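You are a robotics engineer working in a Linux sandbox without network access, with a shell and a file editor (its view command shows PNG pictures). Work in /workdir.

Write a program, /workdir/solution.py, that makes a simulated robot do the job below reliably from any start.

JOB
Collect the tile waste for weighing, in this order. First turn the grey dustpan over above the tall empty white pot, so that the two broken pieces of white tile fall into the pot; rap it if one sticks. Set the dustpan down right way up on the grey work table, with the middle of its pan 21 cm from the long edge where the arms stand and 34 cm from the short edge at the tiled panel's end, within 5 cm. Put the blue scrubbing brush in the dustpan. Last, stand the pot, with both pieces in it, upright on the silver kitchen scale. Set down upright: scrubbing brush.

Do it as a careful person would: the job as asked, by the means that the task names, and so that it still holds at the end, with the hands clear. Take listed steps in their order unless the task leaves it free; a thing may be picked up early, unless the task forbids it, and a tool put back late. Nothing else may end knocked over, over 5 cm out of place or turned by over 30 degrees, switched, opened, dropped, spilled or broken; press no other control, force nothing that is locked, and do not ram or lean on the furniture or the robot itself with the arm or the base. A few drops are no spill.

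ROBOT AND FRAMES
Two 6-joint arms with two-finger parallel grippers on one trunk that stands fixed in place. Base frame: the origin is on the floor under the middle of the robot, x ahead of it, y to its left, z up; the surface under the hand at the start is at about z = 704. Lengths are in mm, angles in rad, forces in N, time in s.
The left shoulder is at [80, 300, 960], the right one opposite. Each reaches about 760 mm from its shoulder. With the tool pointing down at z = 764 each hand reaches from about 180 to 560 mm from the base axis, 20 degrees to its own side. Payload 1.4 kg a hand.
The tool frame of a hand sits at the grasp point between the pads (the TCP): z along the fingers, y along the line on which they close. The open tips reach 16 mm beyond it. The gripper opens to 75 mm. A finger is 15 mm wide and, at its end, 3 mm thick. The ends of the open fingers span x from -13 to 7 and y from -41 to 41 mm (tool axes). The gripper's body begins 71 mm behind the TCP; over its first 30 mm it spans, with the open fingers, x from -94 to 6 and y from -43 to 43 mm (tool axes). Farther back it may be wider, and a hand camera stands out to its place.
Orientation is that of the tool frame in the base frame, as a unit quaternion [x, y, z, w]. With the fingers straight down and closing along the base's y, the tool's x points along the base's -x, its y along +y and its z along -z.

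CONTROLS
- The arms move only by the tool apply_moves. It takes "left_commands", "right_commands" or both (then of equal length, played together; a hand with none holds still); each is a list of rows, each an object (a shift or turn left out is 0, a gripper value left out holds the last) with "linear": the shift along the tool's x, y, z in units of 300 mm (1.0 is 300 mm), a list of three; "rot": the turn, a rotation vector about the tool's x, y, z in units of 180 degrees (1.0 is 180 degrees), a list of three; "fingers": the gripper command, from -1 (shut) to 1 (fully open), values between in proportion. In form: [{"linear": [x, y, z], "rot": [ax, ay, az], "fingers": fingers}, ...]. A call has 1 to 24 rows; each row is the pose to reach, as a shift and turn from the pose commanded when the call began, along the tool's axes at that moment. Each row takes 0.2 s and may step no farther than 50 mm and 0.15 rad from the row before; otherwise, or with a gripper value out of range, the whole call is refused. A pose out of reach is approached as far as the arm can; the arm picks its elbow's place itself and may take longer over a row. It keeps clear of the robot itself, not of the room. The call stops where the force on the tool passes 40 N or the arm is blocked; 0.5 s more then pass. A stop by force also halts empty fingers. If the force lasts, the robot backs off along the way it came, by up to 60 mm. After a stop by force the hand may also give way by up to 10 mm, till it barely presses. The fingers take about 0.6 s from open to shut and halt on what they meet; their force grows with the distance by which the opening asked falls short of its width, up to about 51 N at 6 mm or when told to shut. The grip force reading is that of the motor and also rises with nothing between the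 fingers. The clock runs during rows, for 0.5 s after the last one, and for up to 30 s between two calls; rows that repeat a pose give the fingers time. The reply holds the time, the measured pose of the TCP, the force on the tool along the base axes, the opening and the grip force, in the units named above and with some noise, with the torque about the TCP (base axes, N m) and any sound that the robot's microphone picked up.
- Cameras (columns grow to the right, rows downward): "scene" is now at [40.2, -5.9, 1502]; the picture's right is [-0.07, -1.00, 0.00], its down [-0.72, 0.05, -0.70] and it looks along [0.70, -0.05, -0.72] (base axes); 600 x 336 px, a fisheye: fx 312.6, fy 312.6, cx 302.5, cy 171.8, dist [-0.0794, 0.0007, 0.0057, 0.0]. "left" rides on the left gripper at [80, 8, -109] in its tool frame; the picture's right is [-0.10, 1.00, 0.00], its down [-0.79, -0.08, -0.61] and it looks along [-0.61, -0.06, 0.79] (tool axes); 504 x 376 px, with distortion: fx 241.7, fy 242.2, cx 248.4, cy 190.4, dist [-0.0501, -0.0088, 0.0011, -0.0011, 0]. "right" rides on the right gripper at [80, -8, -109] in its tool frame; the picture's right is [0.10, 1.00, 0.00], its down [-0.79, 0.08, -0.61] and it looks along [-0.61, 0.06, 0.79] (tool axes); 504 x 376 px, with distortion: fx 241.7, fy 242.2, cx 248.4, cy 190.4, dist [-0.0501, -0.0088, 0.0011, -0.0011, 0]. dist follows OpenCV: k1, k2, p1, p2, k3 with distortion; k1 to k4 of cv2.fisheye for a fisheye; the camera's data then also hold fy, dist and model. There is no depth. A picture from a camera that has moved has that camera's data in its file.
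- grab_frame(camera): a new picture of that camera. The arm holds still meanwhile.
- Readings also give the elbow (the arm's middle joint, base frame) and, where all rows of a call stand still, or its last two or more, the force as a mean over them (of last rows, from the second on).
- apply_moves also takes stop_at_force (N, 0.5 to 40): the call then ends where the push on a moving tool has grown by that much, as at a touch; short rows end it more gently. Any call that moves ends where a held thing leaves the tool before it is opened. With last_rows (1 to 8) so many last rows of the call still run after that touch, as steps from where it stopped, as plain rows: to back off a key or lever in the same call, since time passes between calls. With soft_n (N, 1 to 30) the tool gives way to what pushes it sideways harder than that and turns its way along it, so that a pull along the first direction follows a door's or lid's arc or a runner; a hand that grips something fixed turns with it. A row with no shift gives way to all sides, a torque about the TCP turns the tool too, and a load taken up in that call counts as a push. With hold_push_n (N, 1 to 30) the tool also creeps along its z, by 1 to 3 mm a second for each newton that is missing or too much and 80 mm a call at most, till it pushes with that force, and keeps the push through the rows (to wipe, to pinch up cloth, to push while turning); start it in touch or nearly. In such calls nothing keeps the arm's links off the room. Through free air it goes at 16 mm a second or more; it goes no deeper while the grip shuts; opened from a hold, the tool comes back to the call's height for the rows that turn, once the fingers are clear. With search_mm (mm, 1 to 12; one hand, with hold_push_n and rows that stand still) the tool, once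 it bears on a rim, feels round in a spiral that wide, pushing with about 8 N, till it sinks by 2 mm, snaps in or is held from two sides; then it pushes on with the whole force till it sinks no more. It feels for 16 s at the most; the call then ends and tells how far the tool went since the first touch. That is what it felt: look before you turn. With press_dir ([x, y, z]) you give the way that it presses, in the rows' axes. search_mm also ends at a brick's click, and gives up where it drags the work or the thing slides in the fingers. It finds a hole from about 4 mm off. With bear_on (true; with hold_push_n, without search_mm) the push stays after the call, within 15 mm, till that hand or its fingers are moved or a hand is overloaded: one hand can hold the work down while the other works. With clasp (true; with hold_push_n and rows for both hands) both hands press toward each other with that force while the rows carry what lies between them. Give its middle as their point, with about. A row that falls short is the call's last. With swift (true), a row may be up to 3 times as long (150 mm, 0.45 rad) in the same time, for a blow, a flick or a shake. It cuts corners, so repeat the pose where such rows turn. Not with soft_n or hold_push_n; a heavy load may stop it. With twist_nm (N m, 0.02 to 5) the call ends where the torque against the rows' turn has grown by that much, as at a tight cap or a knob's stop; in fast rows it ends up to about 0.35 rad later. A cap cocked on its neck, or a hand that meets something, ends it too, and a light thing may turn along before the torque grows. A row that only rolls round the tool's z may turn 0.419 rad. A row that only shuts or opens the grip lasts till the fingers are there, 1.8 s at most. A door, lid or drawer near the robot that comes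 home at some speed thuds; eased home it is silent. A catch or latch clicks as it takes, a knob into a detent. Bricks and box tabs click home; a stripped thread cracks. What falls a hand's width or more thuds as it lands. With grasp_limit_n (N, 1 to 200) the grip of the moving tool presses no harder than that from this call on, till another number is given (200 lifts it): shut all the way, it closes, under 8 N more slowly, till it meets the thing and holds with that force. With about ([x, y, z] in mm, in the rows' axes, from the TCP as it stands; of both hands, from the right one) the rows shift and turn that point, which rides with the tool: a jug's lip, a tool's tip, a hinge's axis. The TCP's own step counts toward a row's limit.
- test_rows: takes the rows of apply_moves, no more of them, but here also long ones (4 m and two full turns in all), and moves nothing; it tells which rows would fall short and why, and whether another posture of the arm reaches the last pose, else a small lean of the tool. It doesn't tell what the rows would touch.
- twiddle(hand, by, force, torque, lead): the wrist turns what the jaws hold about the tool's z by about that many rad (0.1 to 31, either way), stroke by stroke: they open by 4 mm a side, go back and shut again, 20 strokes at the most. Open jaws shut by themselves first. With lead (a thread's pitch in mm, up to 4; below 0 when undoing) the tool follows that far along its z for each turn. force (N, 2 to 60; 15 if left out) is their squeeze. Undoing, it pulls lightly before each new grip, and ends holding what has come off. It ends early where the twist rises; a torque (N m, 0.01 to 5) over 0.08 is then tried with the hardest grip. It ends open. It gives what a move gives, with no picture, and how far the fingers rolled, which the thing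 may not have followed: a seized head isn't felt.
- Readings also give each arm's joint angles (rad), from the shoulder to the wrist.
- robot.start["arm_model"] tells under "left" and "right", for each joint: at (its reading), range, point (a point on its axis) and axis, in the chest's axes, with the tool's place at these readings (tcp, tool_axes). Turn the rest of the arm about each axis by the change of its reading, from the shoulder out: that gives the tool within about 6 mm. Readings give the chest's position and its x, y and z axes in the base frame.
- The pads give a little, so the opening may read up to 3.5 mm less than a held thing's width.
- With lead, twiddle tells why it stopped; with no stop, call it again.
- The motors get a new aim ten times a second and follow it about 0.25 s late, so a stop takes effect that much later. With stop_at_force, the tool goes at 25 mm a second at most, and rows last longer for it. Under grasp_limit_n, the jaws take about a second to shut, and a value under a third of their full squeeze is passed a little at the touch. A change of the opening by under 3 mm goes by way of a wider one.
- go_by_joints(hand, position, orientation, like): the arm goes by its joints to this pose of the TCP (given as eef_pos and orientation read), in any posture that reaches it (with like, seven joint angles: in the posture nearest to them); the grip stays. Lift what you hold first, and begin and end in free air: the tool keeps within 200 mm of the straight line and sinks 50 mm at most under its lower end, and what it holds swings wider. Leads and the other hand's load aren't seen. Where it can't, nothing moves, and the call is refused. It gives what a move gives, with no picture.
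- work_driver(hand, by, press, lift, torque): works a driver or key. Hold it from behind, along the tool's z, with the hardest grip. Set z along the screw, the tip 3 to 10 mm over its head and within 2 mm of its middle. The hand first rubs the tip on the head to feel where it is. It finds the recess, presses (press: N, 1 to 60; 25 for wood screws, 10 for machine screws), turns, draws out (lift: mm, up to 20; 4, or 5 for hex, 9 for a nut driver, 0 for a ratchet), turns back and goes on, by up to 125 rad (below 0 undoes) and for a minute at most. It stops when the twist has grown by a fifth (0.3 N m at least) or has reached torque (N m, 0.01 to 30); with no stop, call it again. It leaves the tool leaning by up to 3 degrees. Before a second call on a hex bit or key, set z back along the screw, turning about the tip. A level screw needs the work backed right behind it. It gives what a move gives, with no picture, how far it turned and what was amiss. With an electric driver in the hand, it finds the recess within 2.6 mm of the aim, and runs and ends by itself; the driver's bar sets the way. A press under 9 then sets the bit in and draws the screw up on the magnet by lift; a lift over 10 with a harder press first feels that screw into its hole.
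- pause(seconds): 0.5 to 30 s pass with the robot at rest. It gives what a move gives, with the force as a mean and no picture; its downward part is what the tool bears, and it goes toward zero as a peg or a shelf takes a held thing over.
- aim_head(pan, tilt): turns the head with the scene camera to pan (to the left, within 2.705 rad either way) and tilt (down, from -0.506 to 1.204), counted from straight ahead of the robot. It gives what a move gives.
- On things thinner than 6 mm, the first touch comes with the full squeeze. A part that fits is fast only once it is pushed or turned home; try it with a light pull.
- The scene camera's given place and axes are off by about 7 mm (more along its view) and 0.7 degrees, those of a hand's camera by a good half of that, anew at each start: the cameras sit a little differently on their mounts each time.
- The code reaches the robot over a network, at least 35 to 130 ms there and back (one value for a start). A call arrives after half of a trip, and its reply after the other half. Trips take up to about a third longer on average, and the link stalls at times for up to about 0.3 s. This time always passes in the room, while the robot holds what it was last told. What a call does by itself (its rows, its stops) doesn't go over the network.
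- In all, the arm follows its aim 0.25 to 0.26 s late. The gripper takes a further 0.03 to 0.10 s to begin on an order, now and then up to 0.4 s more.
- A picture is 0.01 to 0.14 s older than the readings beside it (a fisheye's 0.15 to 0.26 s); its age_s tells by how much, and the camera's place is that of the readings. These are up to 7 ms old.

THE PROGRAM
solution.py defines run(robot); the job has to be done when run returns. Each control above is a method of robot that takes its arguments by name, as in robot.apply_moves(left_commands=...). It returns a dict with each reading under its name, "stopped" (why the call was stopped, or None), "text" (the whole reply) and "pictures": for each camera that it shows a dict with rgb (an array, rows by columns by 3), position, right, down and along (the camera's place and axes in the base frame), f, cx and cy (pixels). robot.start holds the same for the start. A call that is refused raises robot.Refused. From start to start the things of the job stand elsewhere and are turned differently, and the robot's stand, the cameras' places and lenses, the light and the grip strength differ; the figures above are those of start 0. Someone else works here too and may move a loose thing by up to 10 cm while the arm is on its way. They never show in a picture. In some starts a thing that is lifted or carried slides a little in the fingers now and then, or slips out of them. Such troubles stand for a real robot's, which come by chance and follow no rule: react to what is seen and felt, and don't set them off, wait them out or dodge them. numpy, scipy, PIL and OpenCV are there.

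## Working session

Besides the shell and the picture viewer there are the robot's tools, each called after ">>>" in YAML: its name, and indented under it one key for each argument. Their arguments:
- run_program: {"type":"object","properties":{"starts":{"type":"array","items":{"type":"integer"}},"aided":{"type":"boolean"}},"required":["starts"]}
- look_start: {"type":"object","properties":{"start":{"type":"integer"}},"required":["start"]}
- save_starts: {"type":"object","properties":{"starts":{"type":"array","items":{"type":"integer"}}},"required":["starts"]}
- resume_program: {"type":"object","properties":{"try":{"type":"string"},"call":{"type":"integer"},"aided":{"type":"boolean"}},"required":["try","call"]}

Start 0 reads:
time_s: 0.0
left_eef_pos: [397.9, 299.6, 885.1]
left_orientation: [0.005, 1.0, 0.004, 0.002]
left_wrist_force: [-0.4, -0.2, 0.2]
left_torque: [0.01, -0.02, 0.04]
left_gripper_width: 75.1
left_gripper_force: 0.1
left_joint angles: [0.005, 0.466, 0.0, 1.627, 1.044, 1.578, -0.005]
left_elbow: [198.9, 297.7, 1195.6]
right_eef_pos: [393.4, -302.0, 884.1]
right_orientation: [-0.002, 1.0, -0.004, -0.007]
right_wrist_force: [-1.7, -0.5, 0.6]
right_torque: [0.01, 0.01, -0.04]
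right_gripper_width: 74.8
right_gripper_force: 0.0
right_joint angles: [-0.002, 0.468, 0.0, 1.632, 1.056, 1.58, -0.005]
right_elbow: [199.8, -304.1, 1195.3]
chest position: [-0.1, 0.0, 960.0]
chest axes: [[1.0, 0.0, 0.0], [0.0, 1.0, 0.0], [0.0, 0.0, 1.0]]
head pan, tilt: [-0.068, 0.799]
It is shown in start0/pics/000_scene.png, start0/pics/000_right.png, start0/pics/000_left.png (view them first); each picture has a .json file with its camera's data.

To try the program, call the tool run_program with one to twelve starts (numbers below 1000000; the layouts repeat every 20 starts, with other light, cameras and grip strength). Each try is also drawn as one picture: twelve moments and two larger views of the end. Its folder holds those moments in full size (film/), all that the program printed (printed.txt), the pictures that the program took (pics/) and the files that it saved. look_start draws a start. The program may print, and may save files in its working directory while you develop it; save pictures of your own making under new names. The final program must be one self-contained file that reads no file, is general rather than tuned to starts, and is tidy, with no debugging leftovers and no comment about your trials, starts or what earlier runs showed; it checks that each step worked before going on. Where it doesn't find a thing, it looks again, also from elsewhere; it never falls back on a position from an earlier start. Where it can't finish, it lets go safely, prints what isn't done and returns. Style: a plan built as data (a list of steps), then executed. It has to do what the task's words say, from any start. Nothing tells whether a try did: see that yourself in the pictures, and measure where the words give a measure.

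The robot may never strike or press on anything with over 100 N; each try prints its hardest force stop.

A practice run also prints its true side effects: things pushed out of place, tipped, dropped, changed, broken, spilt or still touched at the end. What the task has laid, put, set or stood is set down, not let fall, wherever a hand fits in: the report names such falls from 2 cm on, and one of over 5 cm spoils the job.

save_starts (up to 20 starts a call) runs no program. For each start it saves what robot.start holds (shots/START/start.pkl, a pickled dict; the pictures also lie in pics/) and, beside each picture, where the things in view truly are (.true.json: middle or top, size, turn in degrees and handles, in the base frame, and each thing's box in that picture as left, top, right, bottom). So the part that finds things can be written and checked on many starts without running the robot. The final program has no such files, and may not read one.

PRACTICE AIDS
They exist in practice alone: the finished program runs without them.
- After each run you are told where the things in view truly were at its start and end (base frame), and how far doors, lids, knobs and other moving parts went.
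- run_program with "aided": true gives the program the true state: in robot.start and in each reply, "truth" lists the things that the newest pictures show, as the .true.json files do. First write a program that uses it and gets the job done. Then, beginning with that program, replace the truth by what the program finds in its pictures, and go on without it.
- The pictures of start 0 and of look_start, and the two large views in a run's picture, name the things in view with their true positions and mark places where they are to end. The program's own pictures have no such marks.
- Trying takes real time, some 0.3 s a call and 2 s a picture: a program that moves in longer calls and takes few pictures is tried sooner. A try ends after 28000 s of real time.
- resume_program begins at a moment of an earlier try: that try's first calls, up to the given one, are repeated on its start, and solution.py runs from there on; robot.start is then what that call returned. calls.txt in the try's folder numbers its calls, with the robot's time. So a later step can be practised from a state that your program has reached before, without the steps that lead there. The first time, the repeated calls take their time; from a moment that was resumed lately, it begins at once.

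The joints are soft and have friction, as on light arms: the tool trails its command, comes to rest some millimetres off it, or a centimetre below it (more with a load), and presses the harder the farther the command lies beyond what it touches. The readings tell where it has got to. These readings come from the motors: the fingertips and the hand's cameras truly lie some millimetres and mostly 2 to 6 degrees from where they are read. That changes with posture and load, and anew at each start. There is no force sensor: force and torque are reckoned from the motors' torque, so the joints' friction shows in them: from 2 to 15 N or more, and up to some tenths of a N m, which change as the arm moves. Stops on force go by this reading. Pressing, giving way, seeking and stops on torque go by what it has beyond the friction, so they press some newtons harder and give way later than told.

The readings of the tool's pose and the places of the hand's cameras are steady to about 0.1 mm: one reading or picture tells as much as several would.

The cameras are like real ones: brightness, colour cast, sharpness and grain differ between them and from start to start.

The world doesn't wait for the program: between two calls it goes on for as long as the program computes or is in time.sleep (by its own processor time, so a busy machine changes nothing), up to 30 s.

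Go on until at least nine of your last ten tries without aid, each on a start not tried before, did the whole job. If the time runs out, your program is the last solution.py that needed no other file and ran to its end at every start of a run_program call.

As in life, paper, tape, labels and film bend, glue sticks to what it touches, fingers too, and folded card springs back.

```bash
cd /workdir; ls -laR . | head -50; for f in start0/pics/*.json; do echo $f; cat $f; echo; done; nproc; free -g; python3 -c "import numpy, scipy, cv2, PIL; print(numpy.__version__, scipy.__version__, cv2.__version__, PIL.__version__)"; python3 --version
```

```text
.:
total 16
drwxr-xr-x  4 agent agent 4096 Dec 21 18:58 .
drwxr-xr-x 22 root  root  4096 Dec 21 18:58 ..
drwxr-xr-x  2 agent agent 4096 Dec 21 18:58 pics
drwxr-xr-x  3 agent agent 4096 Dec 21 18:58 start0

./pics:
total 8
drwxr-xr-x 2 agent agent 4096 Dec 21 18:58 .
drwxr-xr-x 4 agent agent 4096 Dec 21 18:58 ..

./start0:
total 12
drwxr-xr-x 3 agent agent 4096 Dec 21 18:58 .
drwxr-xr-x 4 agent agent 4096 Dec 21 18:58 ..
drwxr-xr-x 2 agent agent 4096 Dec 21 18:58 pics

./start0/pics:
total 792
drwxr-xr-x 2 agent agent   4096 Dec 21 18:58 .
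drwxr-xr-x 3 agent agent   4096 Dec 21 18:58 ..
-rw-r--r-- 1 agent agent    275 Jan  1  1970 000_left.json
-rw-r--r-- 1 agent agent 240253 Jan  1  1970 000_left.png
-rw-r--r-- 1 agent agent    277 Jan  1  1970 000_right.json
-rw-r--r-- 1 agent agent 240365 Jan  1  1970 000_right.png
-rw-r--r-- 1 agent agent    268 Jan  1  1970 000_scene.json
-rw-r--r-- 1 agent agent 305432 Jan  1  1970 000_scene.png
start0/pics/000_left.json
{"position": [317.7, 307.6, 993.9], "right": [0.1081, 0.9941, 0.0057], "down": [0.7837, -0.0887, 0.6148], "along": [0.6117, -0.062, -0.7887], "f": 241.7, "cx": 248.4, "cy": 190.4, "fy": 242.2, "dist": [-0.0501, -0.0088, 0.0011, -0.0011, 0], "model": "radial", "age_s": 0.028}
start0/pics/000_right.json
{"position": [314.2, -308.9, 995.2], "right": [-0.1013, 0.9948, -0.0092], "down": [0.7948, 0.0866, 0.6006], "along": [0.5983, 0.0536, -0.7995], "f": 241.7, "cx": 248.4, "cy": 190.4, "fy": 242.2, "dist": [-0.0501, -0.0088, 0.0011, -0.0011, 0], "model": "radial", "age_s": 0.022}
start0/pics/000_scene.json
{"position": [40.2, -5.9, 1502.0], "right": [-0.0681, -0.9977, 0.0], "down": [-0.7155, 0.0489, -0.6969], "along": [0.6953, -0.0475, -0.7172], "f": 312.6, "cx": 302.5, "cy": 171.8, "fy": 312.6, "dist": [-0.0794, 0.0007, 0.0057, 0.0], "model": "fisheye", "age_s": 0.213}
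2
               total        used        free      shared  buff/cache   available
Mem:               3           0           3           0           0           3
Swap:              0           0           0
2.3.5 1.16.1 4.12.0 12.3.0
Python 3.13.15
```

View /workdir/start0/pics/000_scene.png

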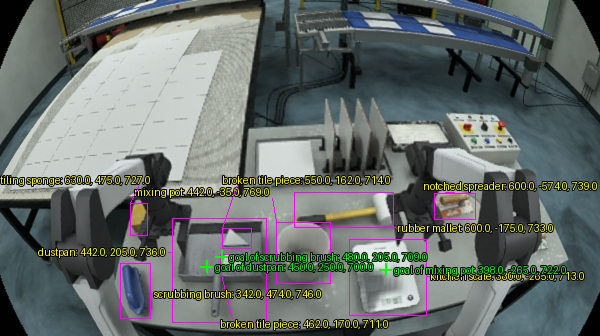

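View /workdir/start0/pics/000_left.png

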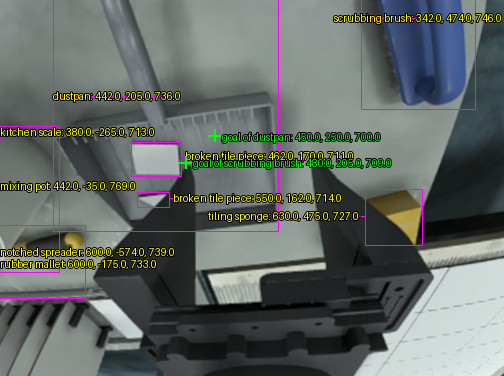

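View /workdir/start0/pics/000_right.png

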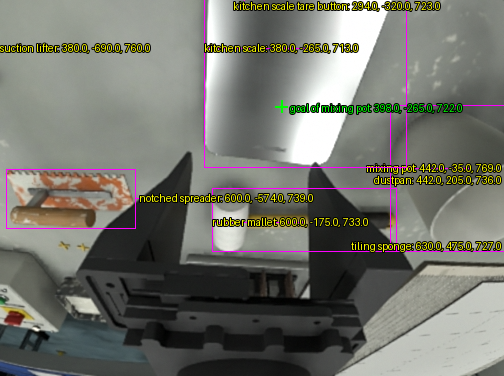

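>>> save_starts:
  starts: [0,1,2,3,4,5,6,7,8,9,10,11,12,13,14,15,16,17,18,19]

```text
shots/0: start.pkl, pics/000_scene.true.json, pics/000_right.true.json, pics/000_left.true.json
shots/1: start.pkl, pics/000_scene.true.json, pics/000_right.true.json, pics/000_left.true.json
shots/2: start.pkl, pics/000_scene.true.json, pics/000_right.true.json, pics/000_left.true.json
shots/3: start.pkl, pics/000_scene.true.json, pics/000_right.true.json, pics/000_left.true.json
shots/4: start.pkl, pics/000_scene.true.json, pics/000_right.true.json, pics/000_left.true.json
shots/5: start.pkl, pics/000_scene.true.json, pics/000_right.true.json, pics/000_left.true.json
shots/6: start.pkl, pics/000_scene.true.json, pics/000_right.true.json, pics/000_left.true.json
shots/7: start.pkl, pics/000_scene.true.json, pics/000_right.true.json, pics/000_left.true.json
shots/8: start.pkl, pics/000_scene.true.json, pics/000_right.true.json, pics/000_left.true.json
shots/9: start.pkl, pics/000_scene.true.json, pics/000_right.true.json, pics/000_left.true.json
shots/10: start.pkl, pics/000_scene.true.json, pics/000_right.true.json, pics/000_left.true.json
shots/11: start.pkl, pics/000_scene.true.json, pics/000_right.true.json, pics/000_left.true.json
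shots/12: start.pkl, pics/000_scene.true.json, pics/000_right.true.json, pics/000_left.true.json
shots/13: start.pkl, pics/000_scene.true.json, pics/000_right.true.json, pics/000_left.true.json
shots/14: start.pkl, pics/000_scene.true.json, pics/000_right.true.json, pics/000_left.true.json
shots/15: start.pkl, pics/000_scene.true.json, pics/000_right.true.json, pics/000_left.true.json
shots/16: start.pkl, pics/000_scene.true.json, pics/000_right.true.json, pics/000_left.true.json
shots/17: start.pkl, pics/000_scene.true.json, pics/000_right.true.json, pics/000_left.true.json
shots/18: start.pkl, pics/000_scene.true.json, pics/000_right.true.json, pics/000_left.true.json
shots/19: start.pkl, pics/000_scene.true.json, pics/000_right.true.json, pics/000_left.true.json
```

```bash
cd /workdir; ls shots/0 shots/0/pics; cat shots/0/pics/000_scene.true.json; echo; python3 -c "
import pickle
d=pickle.load(open('shots/0/start.pkl','rb'))
for k,v in d.items():
    if k=='pictures':
        for c,p in v.items(): print(c,{kk:(vv.shape if kk=='rgb' else vv) for kk,vv in p.items()})
    else: print(k,repr(v))
"
```

```text
shots/0:
pics
start.pkl

shots/0/pics:
000_left.json
000_left.png
000_left.true.json
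000_right.json
000_right.png
000_right.true.json
000_scene.json
000_scene.png
000_scene.true.json
{"time_s": 0.0, "things": [{"name": "dustpan", "centre": [442.0, 205.0, 736.0], "size": [343.0, 245.0, 64.0], "yaw": 0.0, "tilt": 0, "foot_top_z": [704.0, 768.0], "handles": [[324.0, 205.0, 753.0]], "box": [172, 218, 266, 322]}, {"name": "mixing pot", "centre": [442.0, -35.0, 769.0], "size": [136.0, 133.0, 130.0], "yaw": -3.0, "tilt": 0, "foot_top_z": [704.0, 834.0], "box": [276, 222, 330, 283]}, {"name": "broken tile piece", "centre": [550.0, 162.0, 714.0], "size": [85.0, 60.0, 8.0], "yaw": -90.0, "tilt": 4, "foot_top_z": [708.0, 720.0], "box": [222, 228, 251, 248]}, {"name": "broken tile piece", "centre": [462.0, 170.0, 711.0], "size": [70.0, 55.0, 8.0], "yaw": -90.0, "tilt": 0, "foot_top_z": [707.0, 715.0], "box": [220, 254, 245, 271]}, {"name": "work table front strip", "top": [380.0, -20.0, 704.0], "size": [1160.0, 250.0], "yaw": -90.0}, {"name": "scrubbing brush", "centre": [342.0, 474.0, 746.0], "size": [163.0, 63.0, 84.0], "yaw": -160.0, "tilt": 0, "foot_top_z": [704.0, 788.0], "handles": [[351.0, 477.0, 779.0]], "box": [120, 263, 150, 318]}, {"name": "dustpan", "top": [480.0, 205.0, 709.0], "size": [143.0, 202.0], "yaw": 0.0}, {"name": "kitchen scale pan", "top": [398.0, -265.0, 722.0], "size": [146.0, 140.0], "yaw": -90.0}, {"name": "kitchen scale", "centre": [380.0, -265.0, 713.0], "size": [170.0, 220.0, 18.0], "yaw": -90.0, "tilt": 0, "foot_top_z": [704.0, 722.0], "box": [349, 239, 426, 315]}, {"name": "kitchen scale tare button", "centre": [294.0, -320.0, 723.0], "handles": [[294.0, -320.0, 725.0]], "moves": "slides", "axis": [0.0, 0.0, -1.0], "now": -0.0, "shut_open": [0.0, 2.0]}, {"name": "rubber mallet", "centre": [600.0, -175.0, 733.0], "size": [319.0, 101.0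, 58.0], "yaw": -87.0, "tilt": 0, "foot_top_z": [704.0, 762.0], "handles": [[595.0, -75.0, 719.0]], "box": [294, 192, 393, 227]}, {"name": "tiling sponge", "centre": [630.0, 475.0, 727.0], "corners": [[680.0, 418.0, 742.0], [657.0, 545.0, 742.0], [580.0, 532.0, 711.0], [603.0, 405.0, 742.0]], "top_z": 749.0, "box": [130, 203, 147, 235]}, {"name": "notched spreader", "centre": [600.0, -574.0, 739.0], "size": [207.0, 80.0, 70.0], "yaw": -86.0, "tilt": 0, "foot_top_z": [704.0, 774.0], "box": [434, 193, 475, 219]}, {"name": "suction lifter", "centre": [380.0, -690.0, 760.0], "size": [118.0, 104.0, 112.0], "yaw": -90.0, "tilt": 0, "foot_top_z": [704.0, 816.0]}]}
stopped None
text 'time_s: 0.0\nleft_eef_pos: [397.9, 299.6, 885.1]\nleft_orientation: [0.005, 1.0, 0.004, 0.002]\nleft_wrist_force: [-0.4, -0.2, 0.2]\nleft_torque: [0.01, -0.02, 0.04]\nleft_gripper_width: 75.1\nleft_gripper_force: 0.1\nleft_joint angles: [0.005, 0.466, 0.0, 1.627, 1.044, 1.578, -0.005]\nleft_elbow: [198.9, 297.7, 1195.6]\nright_eef_pos: [393.4, -302.0, 884.1]\nright_orientation: [-0.002, 1.0, -0.004, -0.007]\nright_wrist_force: [-1.7, -0.5, 0.6]\nright_torque: [0.01, 0.01, -0.04]\nright_gripper_width: 74.8\nright_gripper_force: 0.0\nright_joint angles: [-0.002, 0.468, 0.0, 1.632, 1.056, 1.58, -0.005]\nright_elbow: [199.8, -304.1, 1195.3]\nchest position: [-0.1, 0.0, 960.0]\nchest axes: [[1.0, 0.0, 0.0], [0.0, 1.0, 0.0], [0.0, 0.0, 1.0]]\nhead pan, tilt: [-0.068, 0.799]'
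time_s 0.0
left_eef_pos [397.9, 299.6, 885.1]
left_orientation [0.005, 1.0, 0.004, 0.002]
left_wrist_force [-0.4, -0.2, 0.2]
left_torque [0.01, -0.02, 0.04]
left_gripper_width 75.1
left_gripper_force 0.1
left_joint angles [0.005, 0.466, 0.0, 1.627, 1.044, 1.578, -0.005]
left_elbow [198.9, 297.7, 1195.6]
right_eef_pos [393.4, -302.0, 884.1]
right_orientation [-0.002, 1.0, -0.004, -0.007]
right_wrist_force [-1.7, -0.5, 0.6]
right_torque [0.01, 0.01, -0.04]
right_gripper_width 74.8
right_gripper_force 0.0
right_joint angles [-0.002, 0.468, 0.0, 1.632, 1.056, 1.58, -0.005]
right_elbow [199.8, -304.1, 1195.3]
chest position [-0.1, 0.0, 960.0]
chest axes [[1.0, 0.0, 0.0], [0.0, 1.0, 0.0], [0.0, 0.0, 1.0]]
head pan, tilt [-0.068, 0.799]
scene {'position': array([  40.2,   -5.9, 1502. ]), 'right': array([-0.0681, -0.9977,  0.    ]), 'down': array([-0.7155,  0.0489, -0.6969]), 'along': array([ 0.6953, -0.0475, -0.7172]), 'f': 312.6, 'cx': 302.5, 'cy': 171.8, 'fy': 312.6, 'dist': array([-0.0794,  0.0007,  0.0057,  0.    ]), 'model': 'fisheye', 'age_s': 0.213, 'rgb': (336, 600, 3)}
right {'position': array([ 314.2, -308.9,  995.2]), 'right': array([-0.1013,  0.9948, -0.0092]), 'down': array([0.7948, 0.0866, 0.6006]), 'along': array([ 0.5983,  0.0536, -0.7995]), 'f': 241.7, 'cx': 248.4, 'cy': 190.4, 'fy': 242.2, 'dist': array([-0.0501, -0.0088,  0.0011, -0.0011,  0.    ]), 'model': 'radial', 'age_s': 0.022, 'rgb': (376, 504, 3)}
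left {'position': array([317.7, 307.6, 993.9]), 'right': array([0.1081, 0.9941, 0.0057]), 'down': array([ 0.7837, -0.0887,  0.6148]), 'along': array([ 0.6117, -0.062 , -0.7887]), 'f': 241.7, 'cx': 248.4, 'cy': 190.4, 'fy': 242.2, 'dist': array([-0.0501, -0.0088,  0.0011, -0.0011,  0.    ]), 'model': 'radial', 'age_s': 0.028, 'rgb': (376, 504, 3)}
arm_model {'left': {'at': [0.00559, 0.46618, 0.0, 1.627, 1.04441, 1.57795, -0.00489], 'range': [[-2.58309, 3.01942], [-1.53589, 2.05949], [0.0, 0.0], [0.03491, 3.05433], [-1.53589, 1.53589], [0.03491, 3.10669], [-2.05949, 2.05949]], 'point': [[60.0, 300.0, -40.9], [80.0, 299.9, 0.0], [80.0, 299.9, 0.0], [198.7, 299.2, 235.8], [440.9, 297.9, 165.6], [480.7, 297.7, 91.7], [441.4, 298.1, 56.3]], 'axis': [[0.0, 0.0, -1.0], [0.0056, 1.0, 0.0], [0.0, 0.0, 0.0], [0.0056, 1.0, 0.0], [0.0056, 1.0, 0.0], [1.0, -0.0056, 0.004], [-0.004, -0.0072, 1.0]], 'slides': [False, False, False, False, False, False, False], 'tcp': [397.9, 299.5, -74.9], 'tool_axes': [[-0.9999, 0.0105, -0.0039], [0.0105, 0.9999, 0.0072], [0.004, 0.0072, -1.0]]}, 'right': {'at': [-0.00122, 0.46757, 0.0, 1.63171, 1.05592, 1.57952, -0.00559], 'range': [[-2.58309, 3.01942], [-1.53589, 2.05949], [0.0, 0.0], [0.03491, 3.05433], [-1.53589, 1.53589], [0.03491, 3.10669], [-2.05949, 2.05949]], 'point': [[60.0, -300.0, -40.9], [80.0, -300.0, 0.0], [80.0, -300.0, 0.0], [199.0, -300.1, 235.7], [440.8, -300.4, 164.0], [479.3, -300.5, 89.4], [439.3, -300.8, 54.7]], 'axis': [[0.0, 0.0, 1.0], [0.0012, 1.0, 0.0], [0.0, 0.0, 0.0], [0.0012, 1.0, 0.0], [0.0012, 1.0, 0.0], [-0.9999, 0.0012, 0.0136], [-0.0136, -0.0087, -0.9999]], 'slides': [False, False, False, False, False, False, False], 'tcp': [393.5, -302.1, -75.7], 'tool_axes': [[-0.9999, -0.0043, 0.0137], [-0.0044, 1.0, -0.0086], [-0.0136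, -0.0087, -0.9999]]}}
```

```bash
cd /workdir; python3 -c "
import json,pickle
for s in range(20):
    th={}
    print('--- start',s)
    seen=set()
    for c in ['scene','left','right']:
        d=json.load(open(f'shots/{s}/pics/000_{c}.true.json'))
        for t in d['things']:
            k=(t['name'],str(t.get('centre',t.get('top'))))
            if k in seen: continue
            seen.add(k)
            print('  ',t['name'],t.get('centre',t.get('top')),t.get('size'),t.get('yaw'),t.get('tilt',''),t.get('foot_top_z',''),t.get('handles',''))
    d=pickle.load(open(f'shots/{s}/start.pkl','rb'))
    print('  ',d['left_eef_pos'],d['right_eef_pos'],d['head pan, tilt'],d['pictures']['scene']['position'],d['chest position'])
" > all_truth.txt; head -130 all_truth.txt
```

```text
--- start 0
   dustpan [442.0, 205.0, 736.0] [343.0, 245.0, 64.0] 0.0 0 [704.0, 768.0] [[324.0, 205.0, 753.0]]
   mixing pot [442.0, -35.0, 769.0] [136.0, 133.0, 130.0] -3.0 0 [704.0, 834.0] 
   broken tile piece [550.0, 162.0, 714.0] [85.0, 60.0, 8.0] -90.0 4 [708.0, 720.0] 
   broken tile piece [462.0, 170.0, 711.0] [70.0, 55.0, 8.0] -90.0 0 [707.0, 715.0] 
   work table front strip [380.0, -20.0, 704.0] [1160.0, 250.0] -90.0   
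   scrubbing brush [342.0, 474.0, 746.0] [163.0, 63.0, 84.0] -160.0 0 [704.0, 788.0] [[351.0, 477.0, 779.0]]
   dustpan [480.0, 205.0, 709.0] [143.0, 202.0] 0.0   
   kitchen scale pan [398.0, -265.0, 722.0] [146.0, 140.0] -90.0   
   kitchen scale [380.0, -265.0, 713.0] [170.0, 220.0, 18.0] -90.0 0 [704.0, 722.0] 
   kitchen scale tare button [294.0, -320.0, 723.0] None None   [[294.0, -320.0, 725.0]]
   rubber mallet [600.0, -175.0, 733.0] [319.0, 101.0, 58.0] -87.0 0 [704.0, 762.0] [[595.0, -75.0, 719.0]]
   tiling sponge [630.0, 475.0, 727.0] None None   
   notched spreader [600.0, -574.0, 739.0] [207.0, 80.0, 70.0] -86.0 0 [704.0, 774.0] 
   suction lifter [380.0, -690.0, 760.0] [118.0, 104.0, 112.0] -90.0 0 [704.0, 816.0] 
   [397.9, 299.6, 885.1] [393.4, -302.0, 884.1] [-0.068, 0.799] [  40.2   -5.9 1502. ] [-0.1, 0.0, 960.0]
--- start 1
   dustpan [542.0, 70.0, 736.0] [343.0, 245.0, 64.0] 0.0 0 [704.0, 768.0] [[424.0, 70.0, 753.0]]
   mixing pot [516.0, -196.0, 769.0] [136.0, 133.0, 130.0] -126.0 0 [704.0, 834.0] 
   broken tile piece [650.0, 27.0, 714.0] [85.0, 60.0, 8.0] -90.0 4 [708.0, 720.0] 
   broken tile piece [562.0, 35.0, 711.0] [70.0, 55.0, 8.0] -90.0 0 [707.0, 715.0] 
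   work table front strip [480.0, -70.0, 704.0] [1160.0, 250.0] -90.0   
   scrubbing brush [520.0, 443.0, 746.0] [163.0, 63.0, 84.0] 116.0 0 [704.0, 788.0] [[524.0, 434.0, 779.0]]
   dustpan [580.0, 70.0, 709.0] [143.0, 202.0] 0.0   
   kitchen scale pan [498.0, -400.0, 722.0] [146.0, 140.0] -90.0   
   kitchen scale [480.0, -400.0, 713.0] [170.0, 220.0, 18.0] -90.0 0 [704.0, 722.0] 
   kitchen scale tare button [394.0, -455.0, 723.0] None None   [[394.0, -455.0, 725.0]]
   rubber mallet [700.0, -310.0, 733.0] [319.0, 101.0, 58.0] -87.0 0 [704.0, 762.0] [[695.0, -210.0, 719.0]]
   tiling sponge [730.0, 425.0, 727.0] None None   
   [396.0, 301.1, 885.8] [397.6, -299.7, 884.4] [-0.36, 1.129] [  14.4  -22.7 1476.9] [0.1, 0.0, 959.9]
--- start 2
   dustpan [442.0, 148.0, 736.0] [343.0, 245.0, 64.0] 0.0 0 [704.0, 768.0] [[324.0, 148.0, 753.0]]
   mixing pot [438.0, -151.0, 769.0] [136.0, 133.0, 130.0] 176.0 0 [704.0, 834.0] 
   broken tile piece [550.0, 105.0, 714.0] [85.0, 60.0, 8.0] -90.0 4 [708.0, 720.0] 
   broken tile piece [462.0, 113.0, 711.0] [70.0, 55.0, 8.0] -90.0 0 [707.0, 715.0] 
   work table front strip [380.0, -70.0, 704.0] [1160.0, 250.0] -90.0   
   scrubbing brush [320.0, 444.0, 746.0] [163.0, 63.0, 84.0] -31.0 0 [704.0, 788.0] [[312.0, 449.0, 779.0]]
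   dustpan [480.0, 148.0, 709.0] [143.0, 202.0] 0.0   
   kitchen scale pan [398.0, -322.0, 722.0] [146.0, 140.0] -90.0   
   kitchen scale [380.0, -322.0, 713.0] [170.0, 220.0, 18.0] -90.0 0 [704.0, 722.0] 
   kitchen scale tare button [294.0, -377.0, 723.0] None None   [[294.0, -377.0, 725.0]]
   rubber mallet [600.0, -232.0, 733.0] [319.0, 101.0, 58.0] -87.0 0 [704.0, 762.0] [[595.0, -132.0, 719.0]]
   tiling sponge [630.0, 425.0, 727.0] None None   
   notched spreader [600.0, -624.0, 739.0] [207.0, 80.0, 70.0] -86.0 0 [704.0, 774.0] 
   [397.0, 303.2, 885.3] [393.8, -299.5, 884.3] [0.456, 1.201] [   6.8   25.9 1472.6] [0.1, -0.1, 960.0]
--- start 3
   dustpan [542.0, 15.0, 736.0] [343.0, 245.0, 64.0] 0.0 0 [704.0, 768.0] [[424.0, 15.0, 753.0]]
   mixing pot [500.0, -222.0, 769.0] [136.0, 133.0, 130.0] 32.0 0 [704.0, 834.0] 
   broken tile piece [650.0, -28.0, 714.0] [85.0, 60.0, 8.0] -90.0 4 [708.0, 720.0] 
   broken tile piece [562.0, -20.0, 711.0] [70.0, 55.0, 8.0] -90.0 0 [707.0, 715.0] 
   work table front strip [480.0, -120.0, 704.0] [1160.0, 250.0] -90.0   
   scrubbing brush [478.0, 392.0, 746.0] [163.0, 63.0, 84.0] -26.0 0 [704.0, 788.0] [[470.0, 397.0, 779.0]]
   dustpan [580.0, 15.0, 709.0] [143.0, 202.0] 0.0   
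   kitchen scale pan [498.0, -455.0, 722.0] [146.0, 140.0] -90.0   
   kitchen scale [480.0, -455.0, 713.0] [170.0, 220.0, 18.0] -90.0 0 [704.0, 722.0] 
   kitchen scale tare button [394.0, -510.0, 723.0] None None   [[394.0, -510.0, 725.0]]
   tiling sponge [730.0, 375.0, 727.0] None None   
   rubber mallet [700.0, -365.0, 733.0] [319.0, 101.0, 58.0] -87.0 0 [704.0, 762.0] [[695.0, -265.0, 719.0]]
   [398.1, 301.2, 886.0] [398.8, -299.4, 884.3] [0.033, 0.78] [  41.3    2.8 1503.8] [0.0, -0.0, 959.9]
--- start 4
   dustpan [476.0, 150.0, 736.0] [343.0, 245.0, 64.0] 0.0 0 [704.0, 768.0] [[358.0, 150.0, 753.0]]
   mixing pot [442.0, -82.0, 769.0] [136.0, 133.0, 130.0] 146.0 0 [704.0, 834.0] 
   broken tile piece [584.0, 107.0, 714.0] [85.0, 60.0, 8.0] -90.0 4 [708.0, 720.0] 
   broken tile piece [496.0, 115.0, 711.0] [70.0, 55.0, 8.0] -90.0 0 [707.0, 715.0] 
   work table front strip [380.0, -20.0, 704.0] [1160.0, 250.0] -90.0   
   scrubbing brush [354.0, 495.0, 746.0] [163.0, 63.0, 84.0] 179.0 0 [704.0, 788.0] [[364.0, 495.0, 779.0]]
   dustpan [514.0, 150.0, 709.0] [143.0, 202.0] 0.0   
   kitchen scale pan [432.0, -320.0, 722.0] [146.0, 140.0] -90.0   
   kitchen scale [414.0, -320.0, 713.0] [170.0, 220.0, 18.0] -90.0 0 [704.0, 722.0] 
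   kitchen scale tare button [328.0, -375.0, 723.0] None None   [[328.0, -375.0, 725.0]]
   rubber mallet [634.0, -230.0, 733.0] [319.0, 101.0, 58.0] -87.0 0 [704.0, 762.0] [[629.0, -130.0, 719.0]]
   tiling sponge [630.0, 475.0, 727.0] None None   
   notched spreader [600.0, -574.0, 739.0] [207.0, 80.0, 70.0] -86.0 0 [704.0, 774.0] 
   lifter lever [359.0, -690.0, 766.0] None None   [[343.0, -690.0, 783.0]]
   suction lifter [380.0, -690.0, 760.0] [118.0, 104.0, 112.0] -90.0 0 [704.0, 816.0] 
   [394.9, 297.6, 888.2] [396.4, -302.7, 884.3] [0.037, 1.201] [  12.8    2.1 1472.5] [0.1, -0.0, 960.1]
--- start 5
   dustpan [442.0, 256.0, 736.0] [343.0, 245.0, 64.0] 0.0 0 [704.0, 768.0] [[324.0, 256.0, 753.0]]
   mixing pot [429.0, -19.0, 769.0] [136.0, 133.0, 130.0] -42.0 0 [704.0, 834.0] 
   broken tile piece [550.0, 213.0, 714.0] [85.0, 60.0, 8.0] -90.0 4 [708.0, 720.0] 
   broken tile piece [462.0, 221.0, 711.0] [70.0, 55.0, 8.0] -90.0 0 [707.0, 715.0] 
   work table front strip [380.0, -20.0, 704.0] [1160.0, 250.0] -90.0   
   scrubbing brush [503.0, 505.0, 746.0] [163.0, 63.0, 84.0] 85.0 0 [704.0, 788.0] [[502.0, 495.0, 779.0]]
   dustpan [480.0, 256.0, 709.0] [143.0, 202.0] 0.0   
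   kitchen scale pan [398.0, -214.0, 722.0] [146.0, 140.0] -90.0   
   kitchen scale [380.0, -214.0, 713.0] [170.0, 220.0, 18.0] -90.0 0 [704.0, 722.0] 
   kitchen scale tare button [294.0, -269.0, 723.0] None None   [[294.0, -269.0, 725.0]]
   rubber mallet [600.0, -124.0, 733.0] [319.0, 101.0, 58.0] -87.0 0 [704.0, 762.0] [[595.0, -24.0, 719.0]]
   tiling sponge [630.0, 475.0, 727.0] None None   
   notched spreader [600.0, -574.0, 739.0] [207.0, 80.0, 70.0] -86.0 0 [704.0, 774.0] 
   suction lifter [380.0, -690.0, 760.0] [118.0, 104.0, 112.0] -90.0 0 [704.0, 816.0] 
   [393.7, 300.1, 890.3] [396.7, -300.6, 884.0] [-0.284, 1.201] [  10.5  -16.6 1472.5] [-0.0, -0.1, 959.8]
--- start 6
   dustpan [542.0, 197.0, 736.0] [343.0, 245.0, 64.0] 0.0 0 [704.0, 768.0] [[424.0, 197.0, 753.0]]
   mixing pot [498.0, -72.0, 769.0] [136.0, 133.0, 130.0] 143.0 0 [704.0, 834.0] 
   broken tile piece [650.0, 154.0, 714.0] [85.0, 60.0, 8.0] -90.0 4 [708.0, 720.0] 
   broken tile piece [562.0, 162.0, 711.0] [70.0, 55.0, 8.0] -90.0 0 [707.0, 715.0] 
   work table front strip [480.0, -70.0, 704.0] [1160.0, 250.0] -90.0   
   scrubbing brush [509.0, 456.0, 746.0] [163.0, 63.0, 84.0] 118.0 0 [704.0, 788.0] [[513.0, 448.0, 779.0]]
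   dustpan [580.0, 197.0, 709.0] [143.0, 202.0] 0.0   
   kitchen scale pan [498.0, -273.0, 722.0] [146.0, 140.0] -90.0   
   kitchen scale tare button [394.0, -328.0, 723.0] None None   [[394.0, -328.0, 725.0]]
   kitchen scale [480.0, -273.0, 713.0] [170.0, 220.0, 18.0] -90.0 0 [704.0, 722.0] 
   rubber mallet [700.0, -183.0, 733.0] [319.0, 101.0, 58.0] -87.0 0 [704.0, 762.0] [[695.0, -83.0, 719.0]]
   tiling sponge [730.0, 425.0, 727.0] None None   
   [398.3, 300.2, 885.4] [397.2, -297.4, 884.3] [-0.176, 0.684] [  44.4  -16.1 1512.3] [0.0, 0.1, 960.1]
--- start 7
   dustpan [475.0, 100.0, 736.0] [343.0, 245.0, 64.0] 0.0 0 [704.0, 768.0] [[357.0, 100.0, 753.0]]
   mixing pot [436.0, -132.0, 769.0] [136.0, 133.0, 130.0] 167.0 0 [704.0, 834.0] 
   broken tile piece [583.0, 57.0, 714.0] [85.0, 60.0, 8.0] -90.0 4 [708.0, 720.0] 
   broken tile piece [495.0, 65.0, 711.0] [70.0, 55.0, 8.0] -90.0 0 [707.0, 715.0] 
   work table front strip [380.0, -70.0, 704.0] [1160.0, 250.0] -90.0   
   scrubbing brush [329.0, 386.0, 746.0] [163.0, 63.0, 84.0] -167.0 0 [704.0, 788.0] [[338.0, 388.0, 779.0]]
   dustpan [513.0, 100.0, 709.0] [143.0, 202.0] 0.0   
   kitchen scale pan [431.0, -370.0, 722.0] [146.0, 140.0] -90.0   
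   kitchen scale [413.0, -370.0, 713.0] [170.0, 220.0, 18.0] -90.0 0 [704.0, 722.0] 
   kitchen scale tare button [327.0, -425.0, 723.0] None None   [[327.0, -425.0, 725.0]]
   rubber mallet [633.0, -280.0, 733.0] [319.0, 101.0, 58.0] -87.0 0 [704.0, 762.0] [[628.0, -180.0, 719.0]]
   tiling sponge [630.0, 425.0, 727.0] None None   
   notched spreader [600.0, -624.0, 739.0] [207.0, 80.0, 70.0] -86.0 0 [704.0, 774.0] 
   [399.6, 301.0, 885.9] [397.5, -300.7, 884.8] [0.34, 0.97] [  25.7   25.4 1488.2] [0.0, -0.2, 960.0]
--- start 8
   dustpan [507.0, 50.0, 736.0] [343.0, 245.0, 64.0] 0.0 0 [704.0, 768.0] [[389.0, 50.0, 753.0]]
   mixing pot [448.0, -222.0, 769.0] [136.0, 133.0, 130.0] 39.0 0 [704.0, 834.0] 
   broken tile piece [615.0, 7.0, 714.0] [85.0, 60.0, 8.0] -90.0 4 [708.0, 720.0] 
   broken tile piece [527.0, 15.0, 711.0] [70.0, 55.0, 8.0] -90.0 0 [707.0, 715.0] 
   work table front strip [480.0, -120.0, 704.0] [1160.0, 250.0] -90.0   
   scrubbing brush [554.0, 377.0, 746.0] [163.0, 63.0, 84.0] 155.0 0 [704.0, 788.0] [[563.0, 373.0, 779.0]]
   dustpan [545.0, 50.0, 709.0] [143.0, 202.0] 0.0   
   kitchen scale pan [463.0, -420.0, 722.0] [146.0, 140.0] -90.0   
```

```bash
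cd /workdir; python3 -c "
import pickle,numpy as np,cv2
ims=[]
for s in range(20):
    d=pickle.load(open(f'shots/{s}/start.pkl','rb'))
    im=d['pictures']['scene']['rgb'].copy()
    cv2.putText(im,str(s),(5,25),0,1,(255,255,0),2)
    ims.append(im)
for k in range(2):
    sub=ims[k*10:k*10+10]+[ims[0]*0]*2
    M=np.vstack([np.hstack(sub[i*3:i*3+3]) for i in range(4)])
    cv2.imwrite(f'pics/m{k}.png',M[:,:,::-1])
d=pickle.load(open(f'shots/0/start.pkl','rb'))
cv2.imwrite('pics/s0.png',cv2.resize(d['pictures']['scene']['rgb'][:,:,::-1],None,fx=3,fy=3,interpolation=cv2.INTER_CUBIC))
"
```

```text
(no output)
```

View /workdir/pics/m0.png

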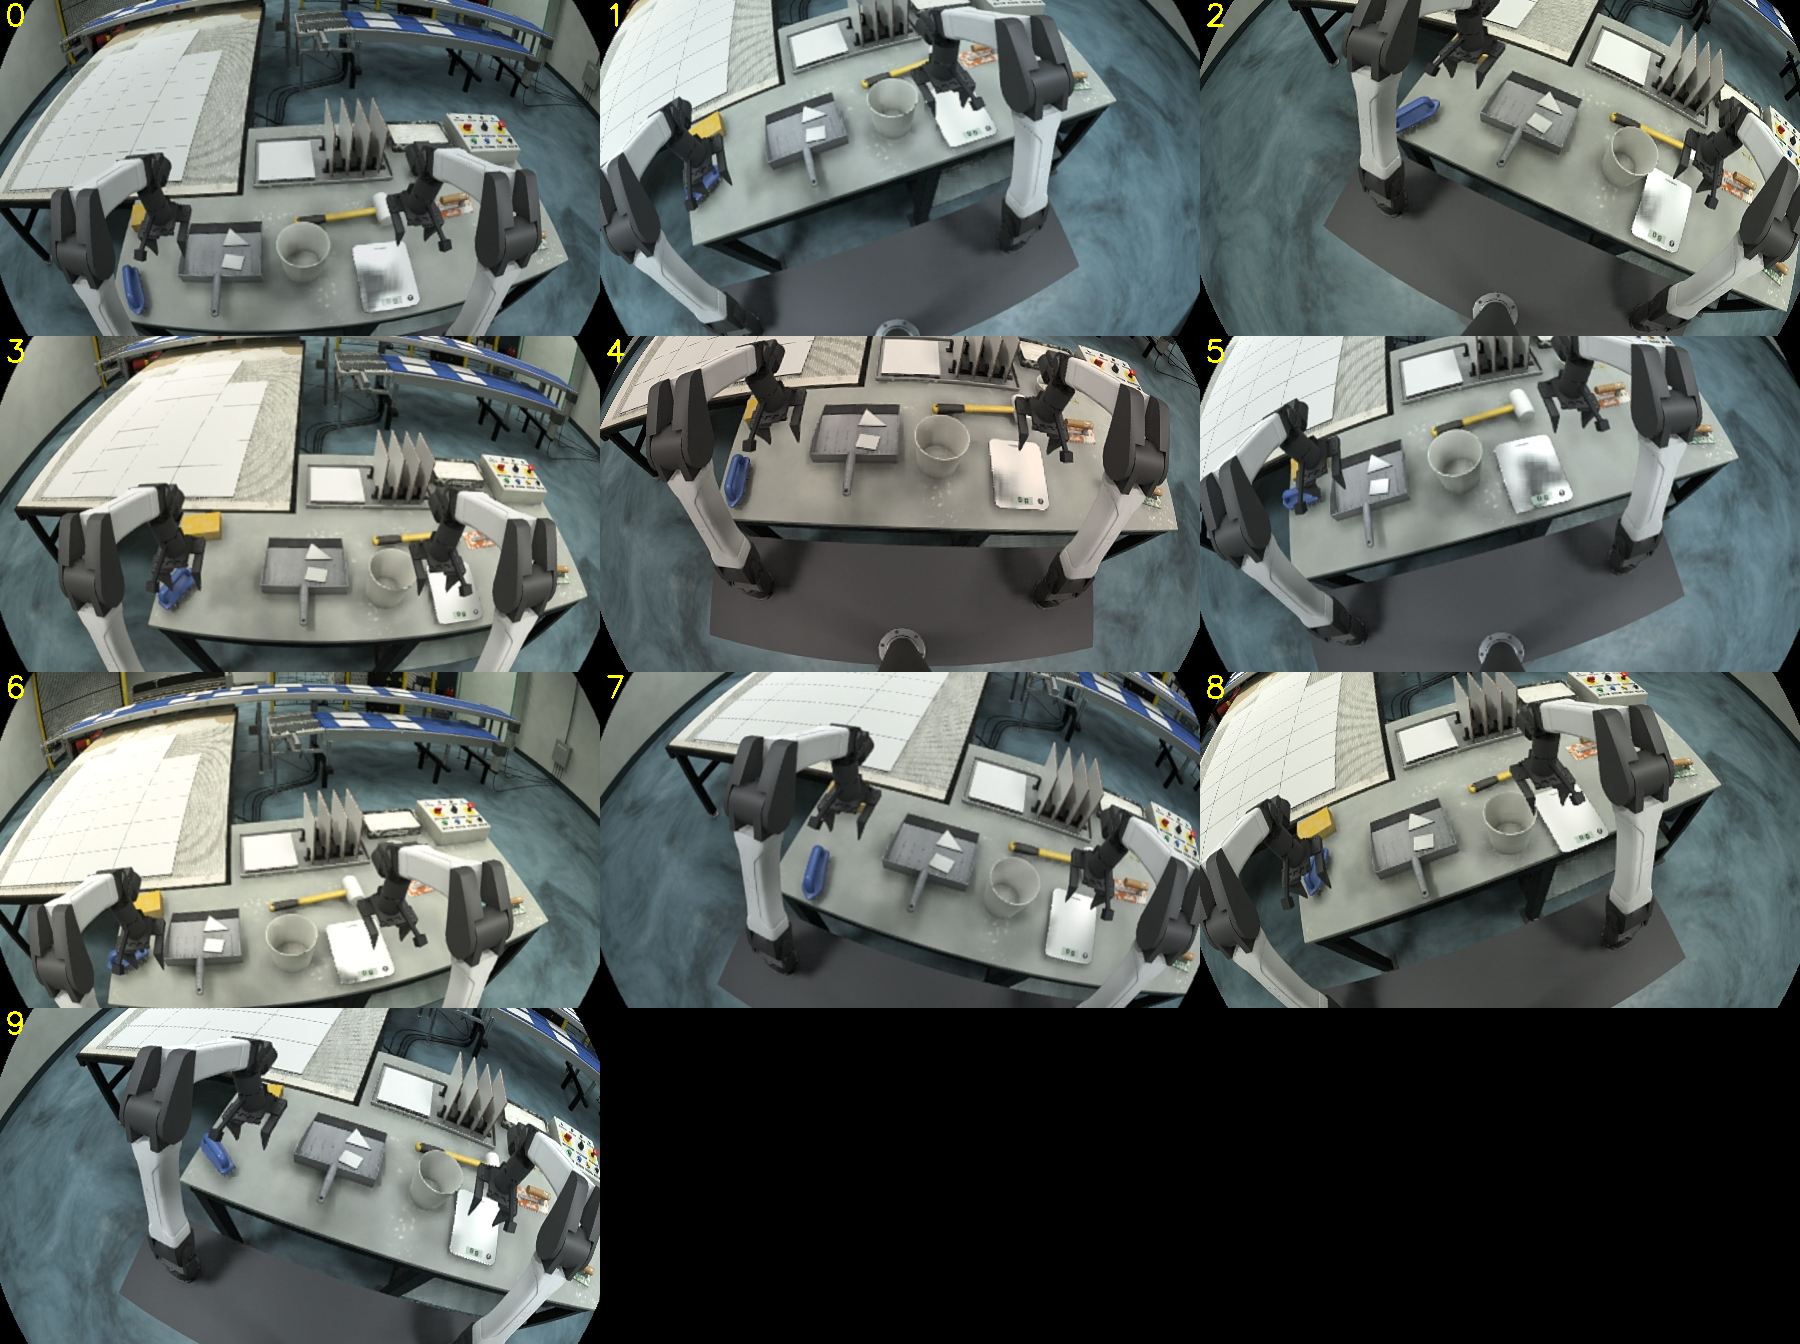

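View /workdir/pics/s0.png

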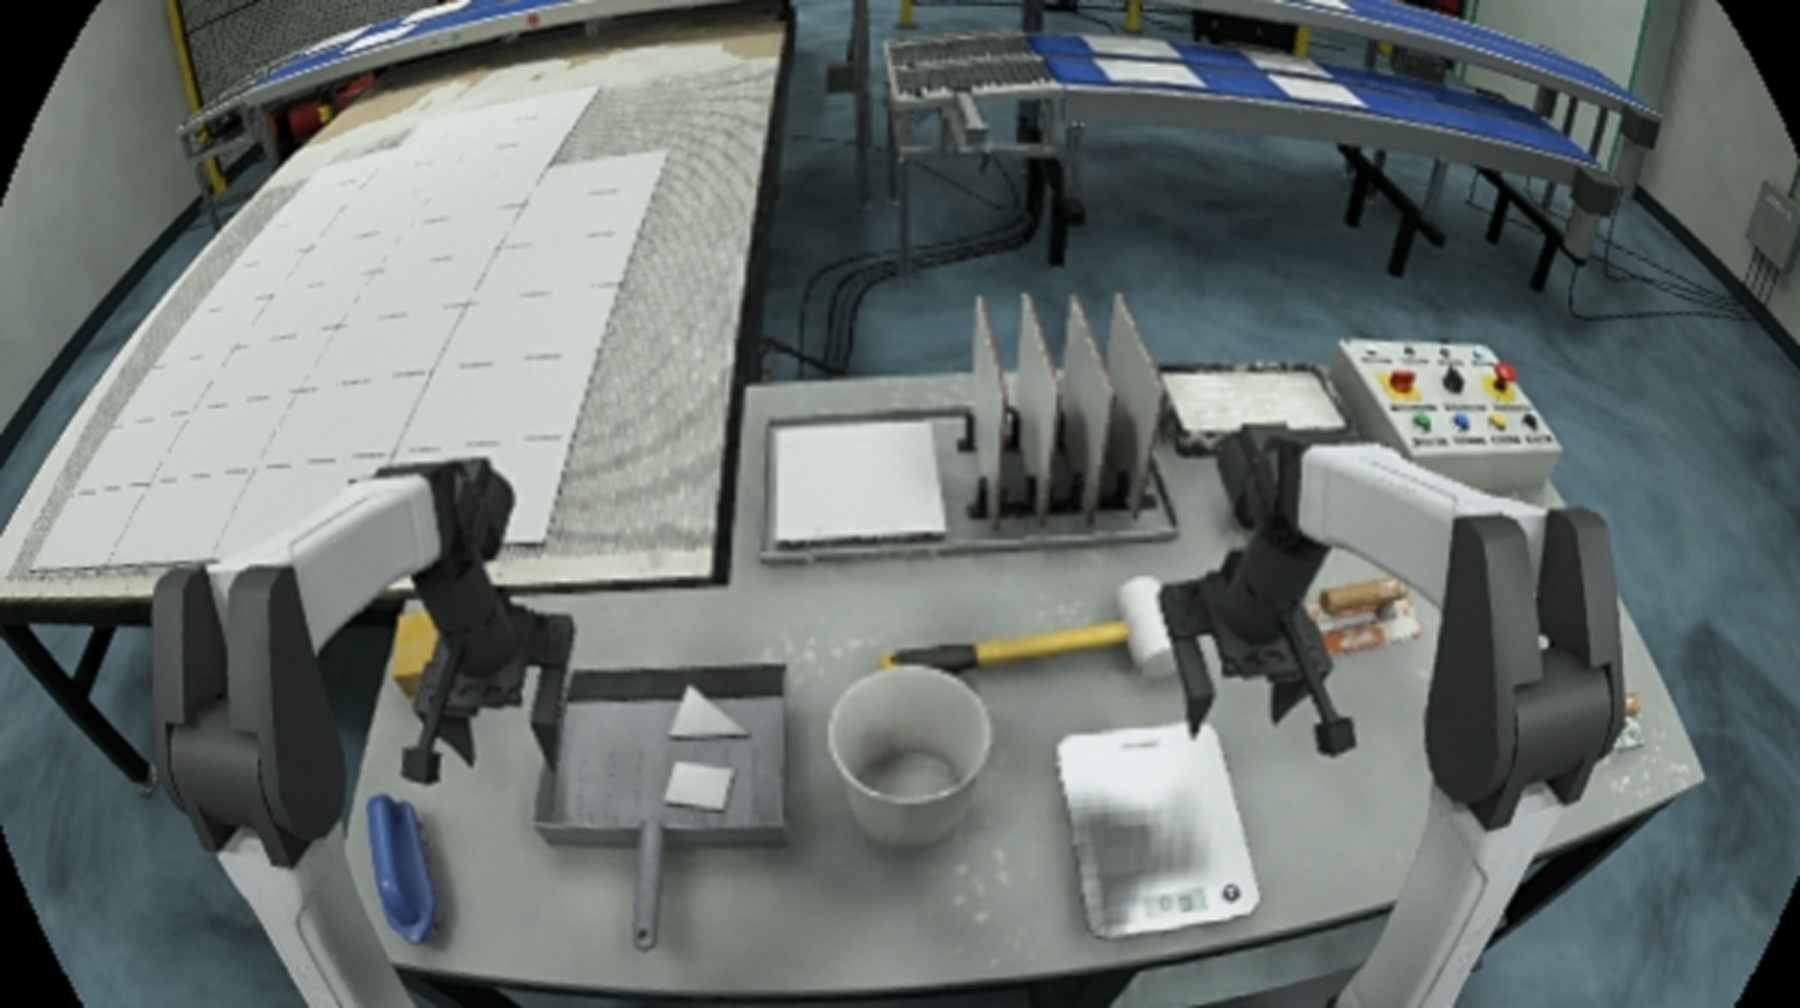

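```bash
cd /workdir; cat > tru.py <<'E'
import json,pickle
def truth(s,root='shots'):
    out={}
    for c in ['scene','left','right']:
        d=json.load(open(f'{root}/{s}/pics/000_{c}.true.json'))
        for t in d['things']:
            n=t['name']
            if 'top' in t: n+=' top'
            out.setdefault(n,t)
    return out
def start(s,root='shots'): return pickle.load(open(f'{root}/{s}/start.pkl','rb'))
E
python3 -c "
from tru import *
for s in range(20):
    t=truth(s);d=start(s)
    g=lambda n,k='centre':[int(x) for x in t[n][k][:2]] if n in t else None
    print(s,'strip',g('work table front strip top','top'),t['work table front strip top']['yaw'],'pan',g('dustpan top','top'),t['dustpan']['yaw'],'pot',g('mixing pot'),'brush',g('scrubbing brush'),t.get('scrubbing brush',{}).get('yaw'),'scale',g('kitchen scale pan top','top'),t['kitchen scale']['yaw'],'mallet',g('rubber mallet'),'sp',g('tiling sponge'),d['head pan, tilt'], t['dustpan']['foot_top_z'])
"
```

```text
0 strip [380, -20] -90.0 pan [480, 205] 0.0 pot [442, -35] brush [342, 474] -160.0 scale [398, -265] -90.0 mallet [600, -175] sp [630, 475] [-0.068, 0.799] [704.0, 768.0]
1 strip [480, -70] -90.0 pan [580, 70] 0.0 pot [516, -196] brush [520, 443] 116.0 scale [498, -400] -90.0 mallet [700, -310] sp [730, 425] [-0.36, 1.129] [704.0, 768.0]
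2 strip [380, -70] -90.0 pan [480, 148] 0.0 pot [438, -151] brush [320, 444] -31.0 scale [398, -322] -90.0 mallet [600, -232] sp [630, 425] [0.456, 1.201] [704.0, 768.0]
3 strip [480, -120] -90.0 pan [580, 15] 0.0 pot [500, -222] brush [478, 392] -26.0 scale [498, -455] -90.0 mallet [700, -365] sp [730, 375] [0.033, 0.78] [704.0, 768.0]
4 strip [380, -20] -90.0 pan [514, 150] 0.0 pot [442, -82] brush [354, 495] 179.0 scale [432, -320] -90.0 mallet [634, -230] sp [630, 475] [0.037, 1.201] [704.0, 768.0]
5 strip [380, -20] -90.0 pan [480, 256] 0.0 pot [429, -19] brush [503, 505] 85.0 scale [398, -214] -90.0 mallet [600, -124] sp [630, 475] [-0.284, 1.201] [704.0, 768.0]
6 strip [480, -70] -90.0 pan [580, 197] 0.0 pot [498, -72] brush [509, 456] 118.0 scale [498, -273] -90.0 mallet [700, -183] sp [730, 425] [-0.176, 0.684] [704.0, 768.0]
7 strip [380, -70] -90.0 pan [513, 100] 0.0 pot [436, -132] brush [329, 386] -167.0 scale [431, -370] -90.0 mallet [633, -280] sp [630, 425] [0.34, 0.97] [704.0, 768.0]
8 strip [480, -120] -90.0 pan [545, 50] 0.0 pot [448, -222] brush [554, 377] 155.0 scale [463, -420] -90.0 mallet [665, -330] sp [730, 375] [-0.387, 1.037] [704.0, 768.0]
9 strip [430, -70] -90.0 pan [565, 100] 0.0 pot [522, -185] brush [413, 446] 59.0 scale [483, -370] -90.0 mallet [685, -280] sp [680, 425] [0.353, 1.049] [704.0, 768.0]
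10 strip [430, -120] -90.0 pan [530, 84] 0.0 pot [493, -184] brush [445, 402] -156.0 scale [448, -386] -90.0 mallet [650, -296] sp [680, 375] [0.452, 1.101] [704.0, 768.0]
11 strip [430, -20] -90.0 pan [530, 197] 0.0 pot [478, -55] brush [388, 485] 135.0 scale [448, -273] -90.0 mallet [650, -183] sp [680, 475] [-0.136, 0.731] [704.0, 768.0]
12 strip [430, -70] -90.0 pan [560, 100] 0.0 pot [507, -147] brush [489, 437] 166.0 scale [478, -370] -90.0 mallet [680, -280] sp [680, 425] [-0.101, 1.119] [704.0, 768.0]
13 strip [430, -70] -90.0 pan [572, 100] 0.0 pot [526, -195] brush [534, 446] 87.0 scale [490, -370] -90.0 mallet [692, -280] sp [680, 425] [0.442, 1.201] [704.0, 768.0]
14 strip [480, -20] -90.0 pan [580, 235] 0.0 pot [497, -44] brush [456, 507] 4.0 scale [498, -235] -90.0 mallet [700, -145] sp [730, 475] [0.101, 1.201] [704.0, 768.0]
15 strip [430, -70] -90.0 pan [530, 197] 0.0 pot [482, -44] brush [367, 441] -143.0 scale [448, -273] -90.0 mallet [650, -183] sp [680, 425] [0.316, 1.201] [704.0, 768.0]
16 strip [430, -70] -90.0 pan [580, 100] 0.0 pot [504, -151] brush [345, 441] 109.0 scale [498, -370] -90.0 mallet [700, -280] sp [680, 425] [0.265, 1.201] [704.0, 768.0]
17 strip [430, -70] -90.0 pan [530, 136] 0.0 pot [488, -117] brush [492, 430] 168.0 scale [448, -334] -90.0 mallet [650, -244] sp [680, 425] [0.445, 1.183] [704.0, 768.0]
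18 strip [380, -120] -90.0 pan [480, 86] 0.0 pot [397, -187] brush [455, 410] 18.0 scale [398, -384] -90.0 mallet [600, -294] sp [630, 375] [-0.229, 1.201] [704.0, 768.0]
19 strip [380, -70] -90.0 pan [448, 100] 0.0 pot [400, -128] brush [326, 437] -144.0 scale [366, -370] -90.0 mallet [568, -280] sp [630, 425] [0.061, 1.201] [704.0, 768.0]
```

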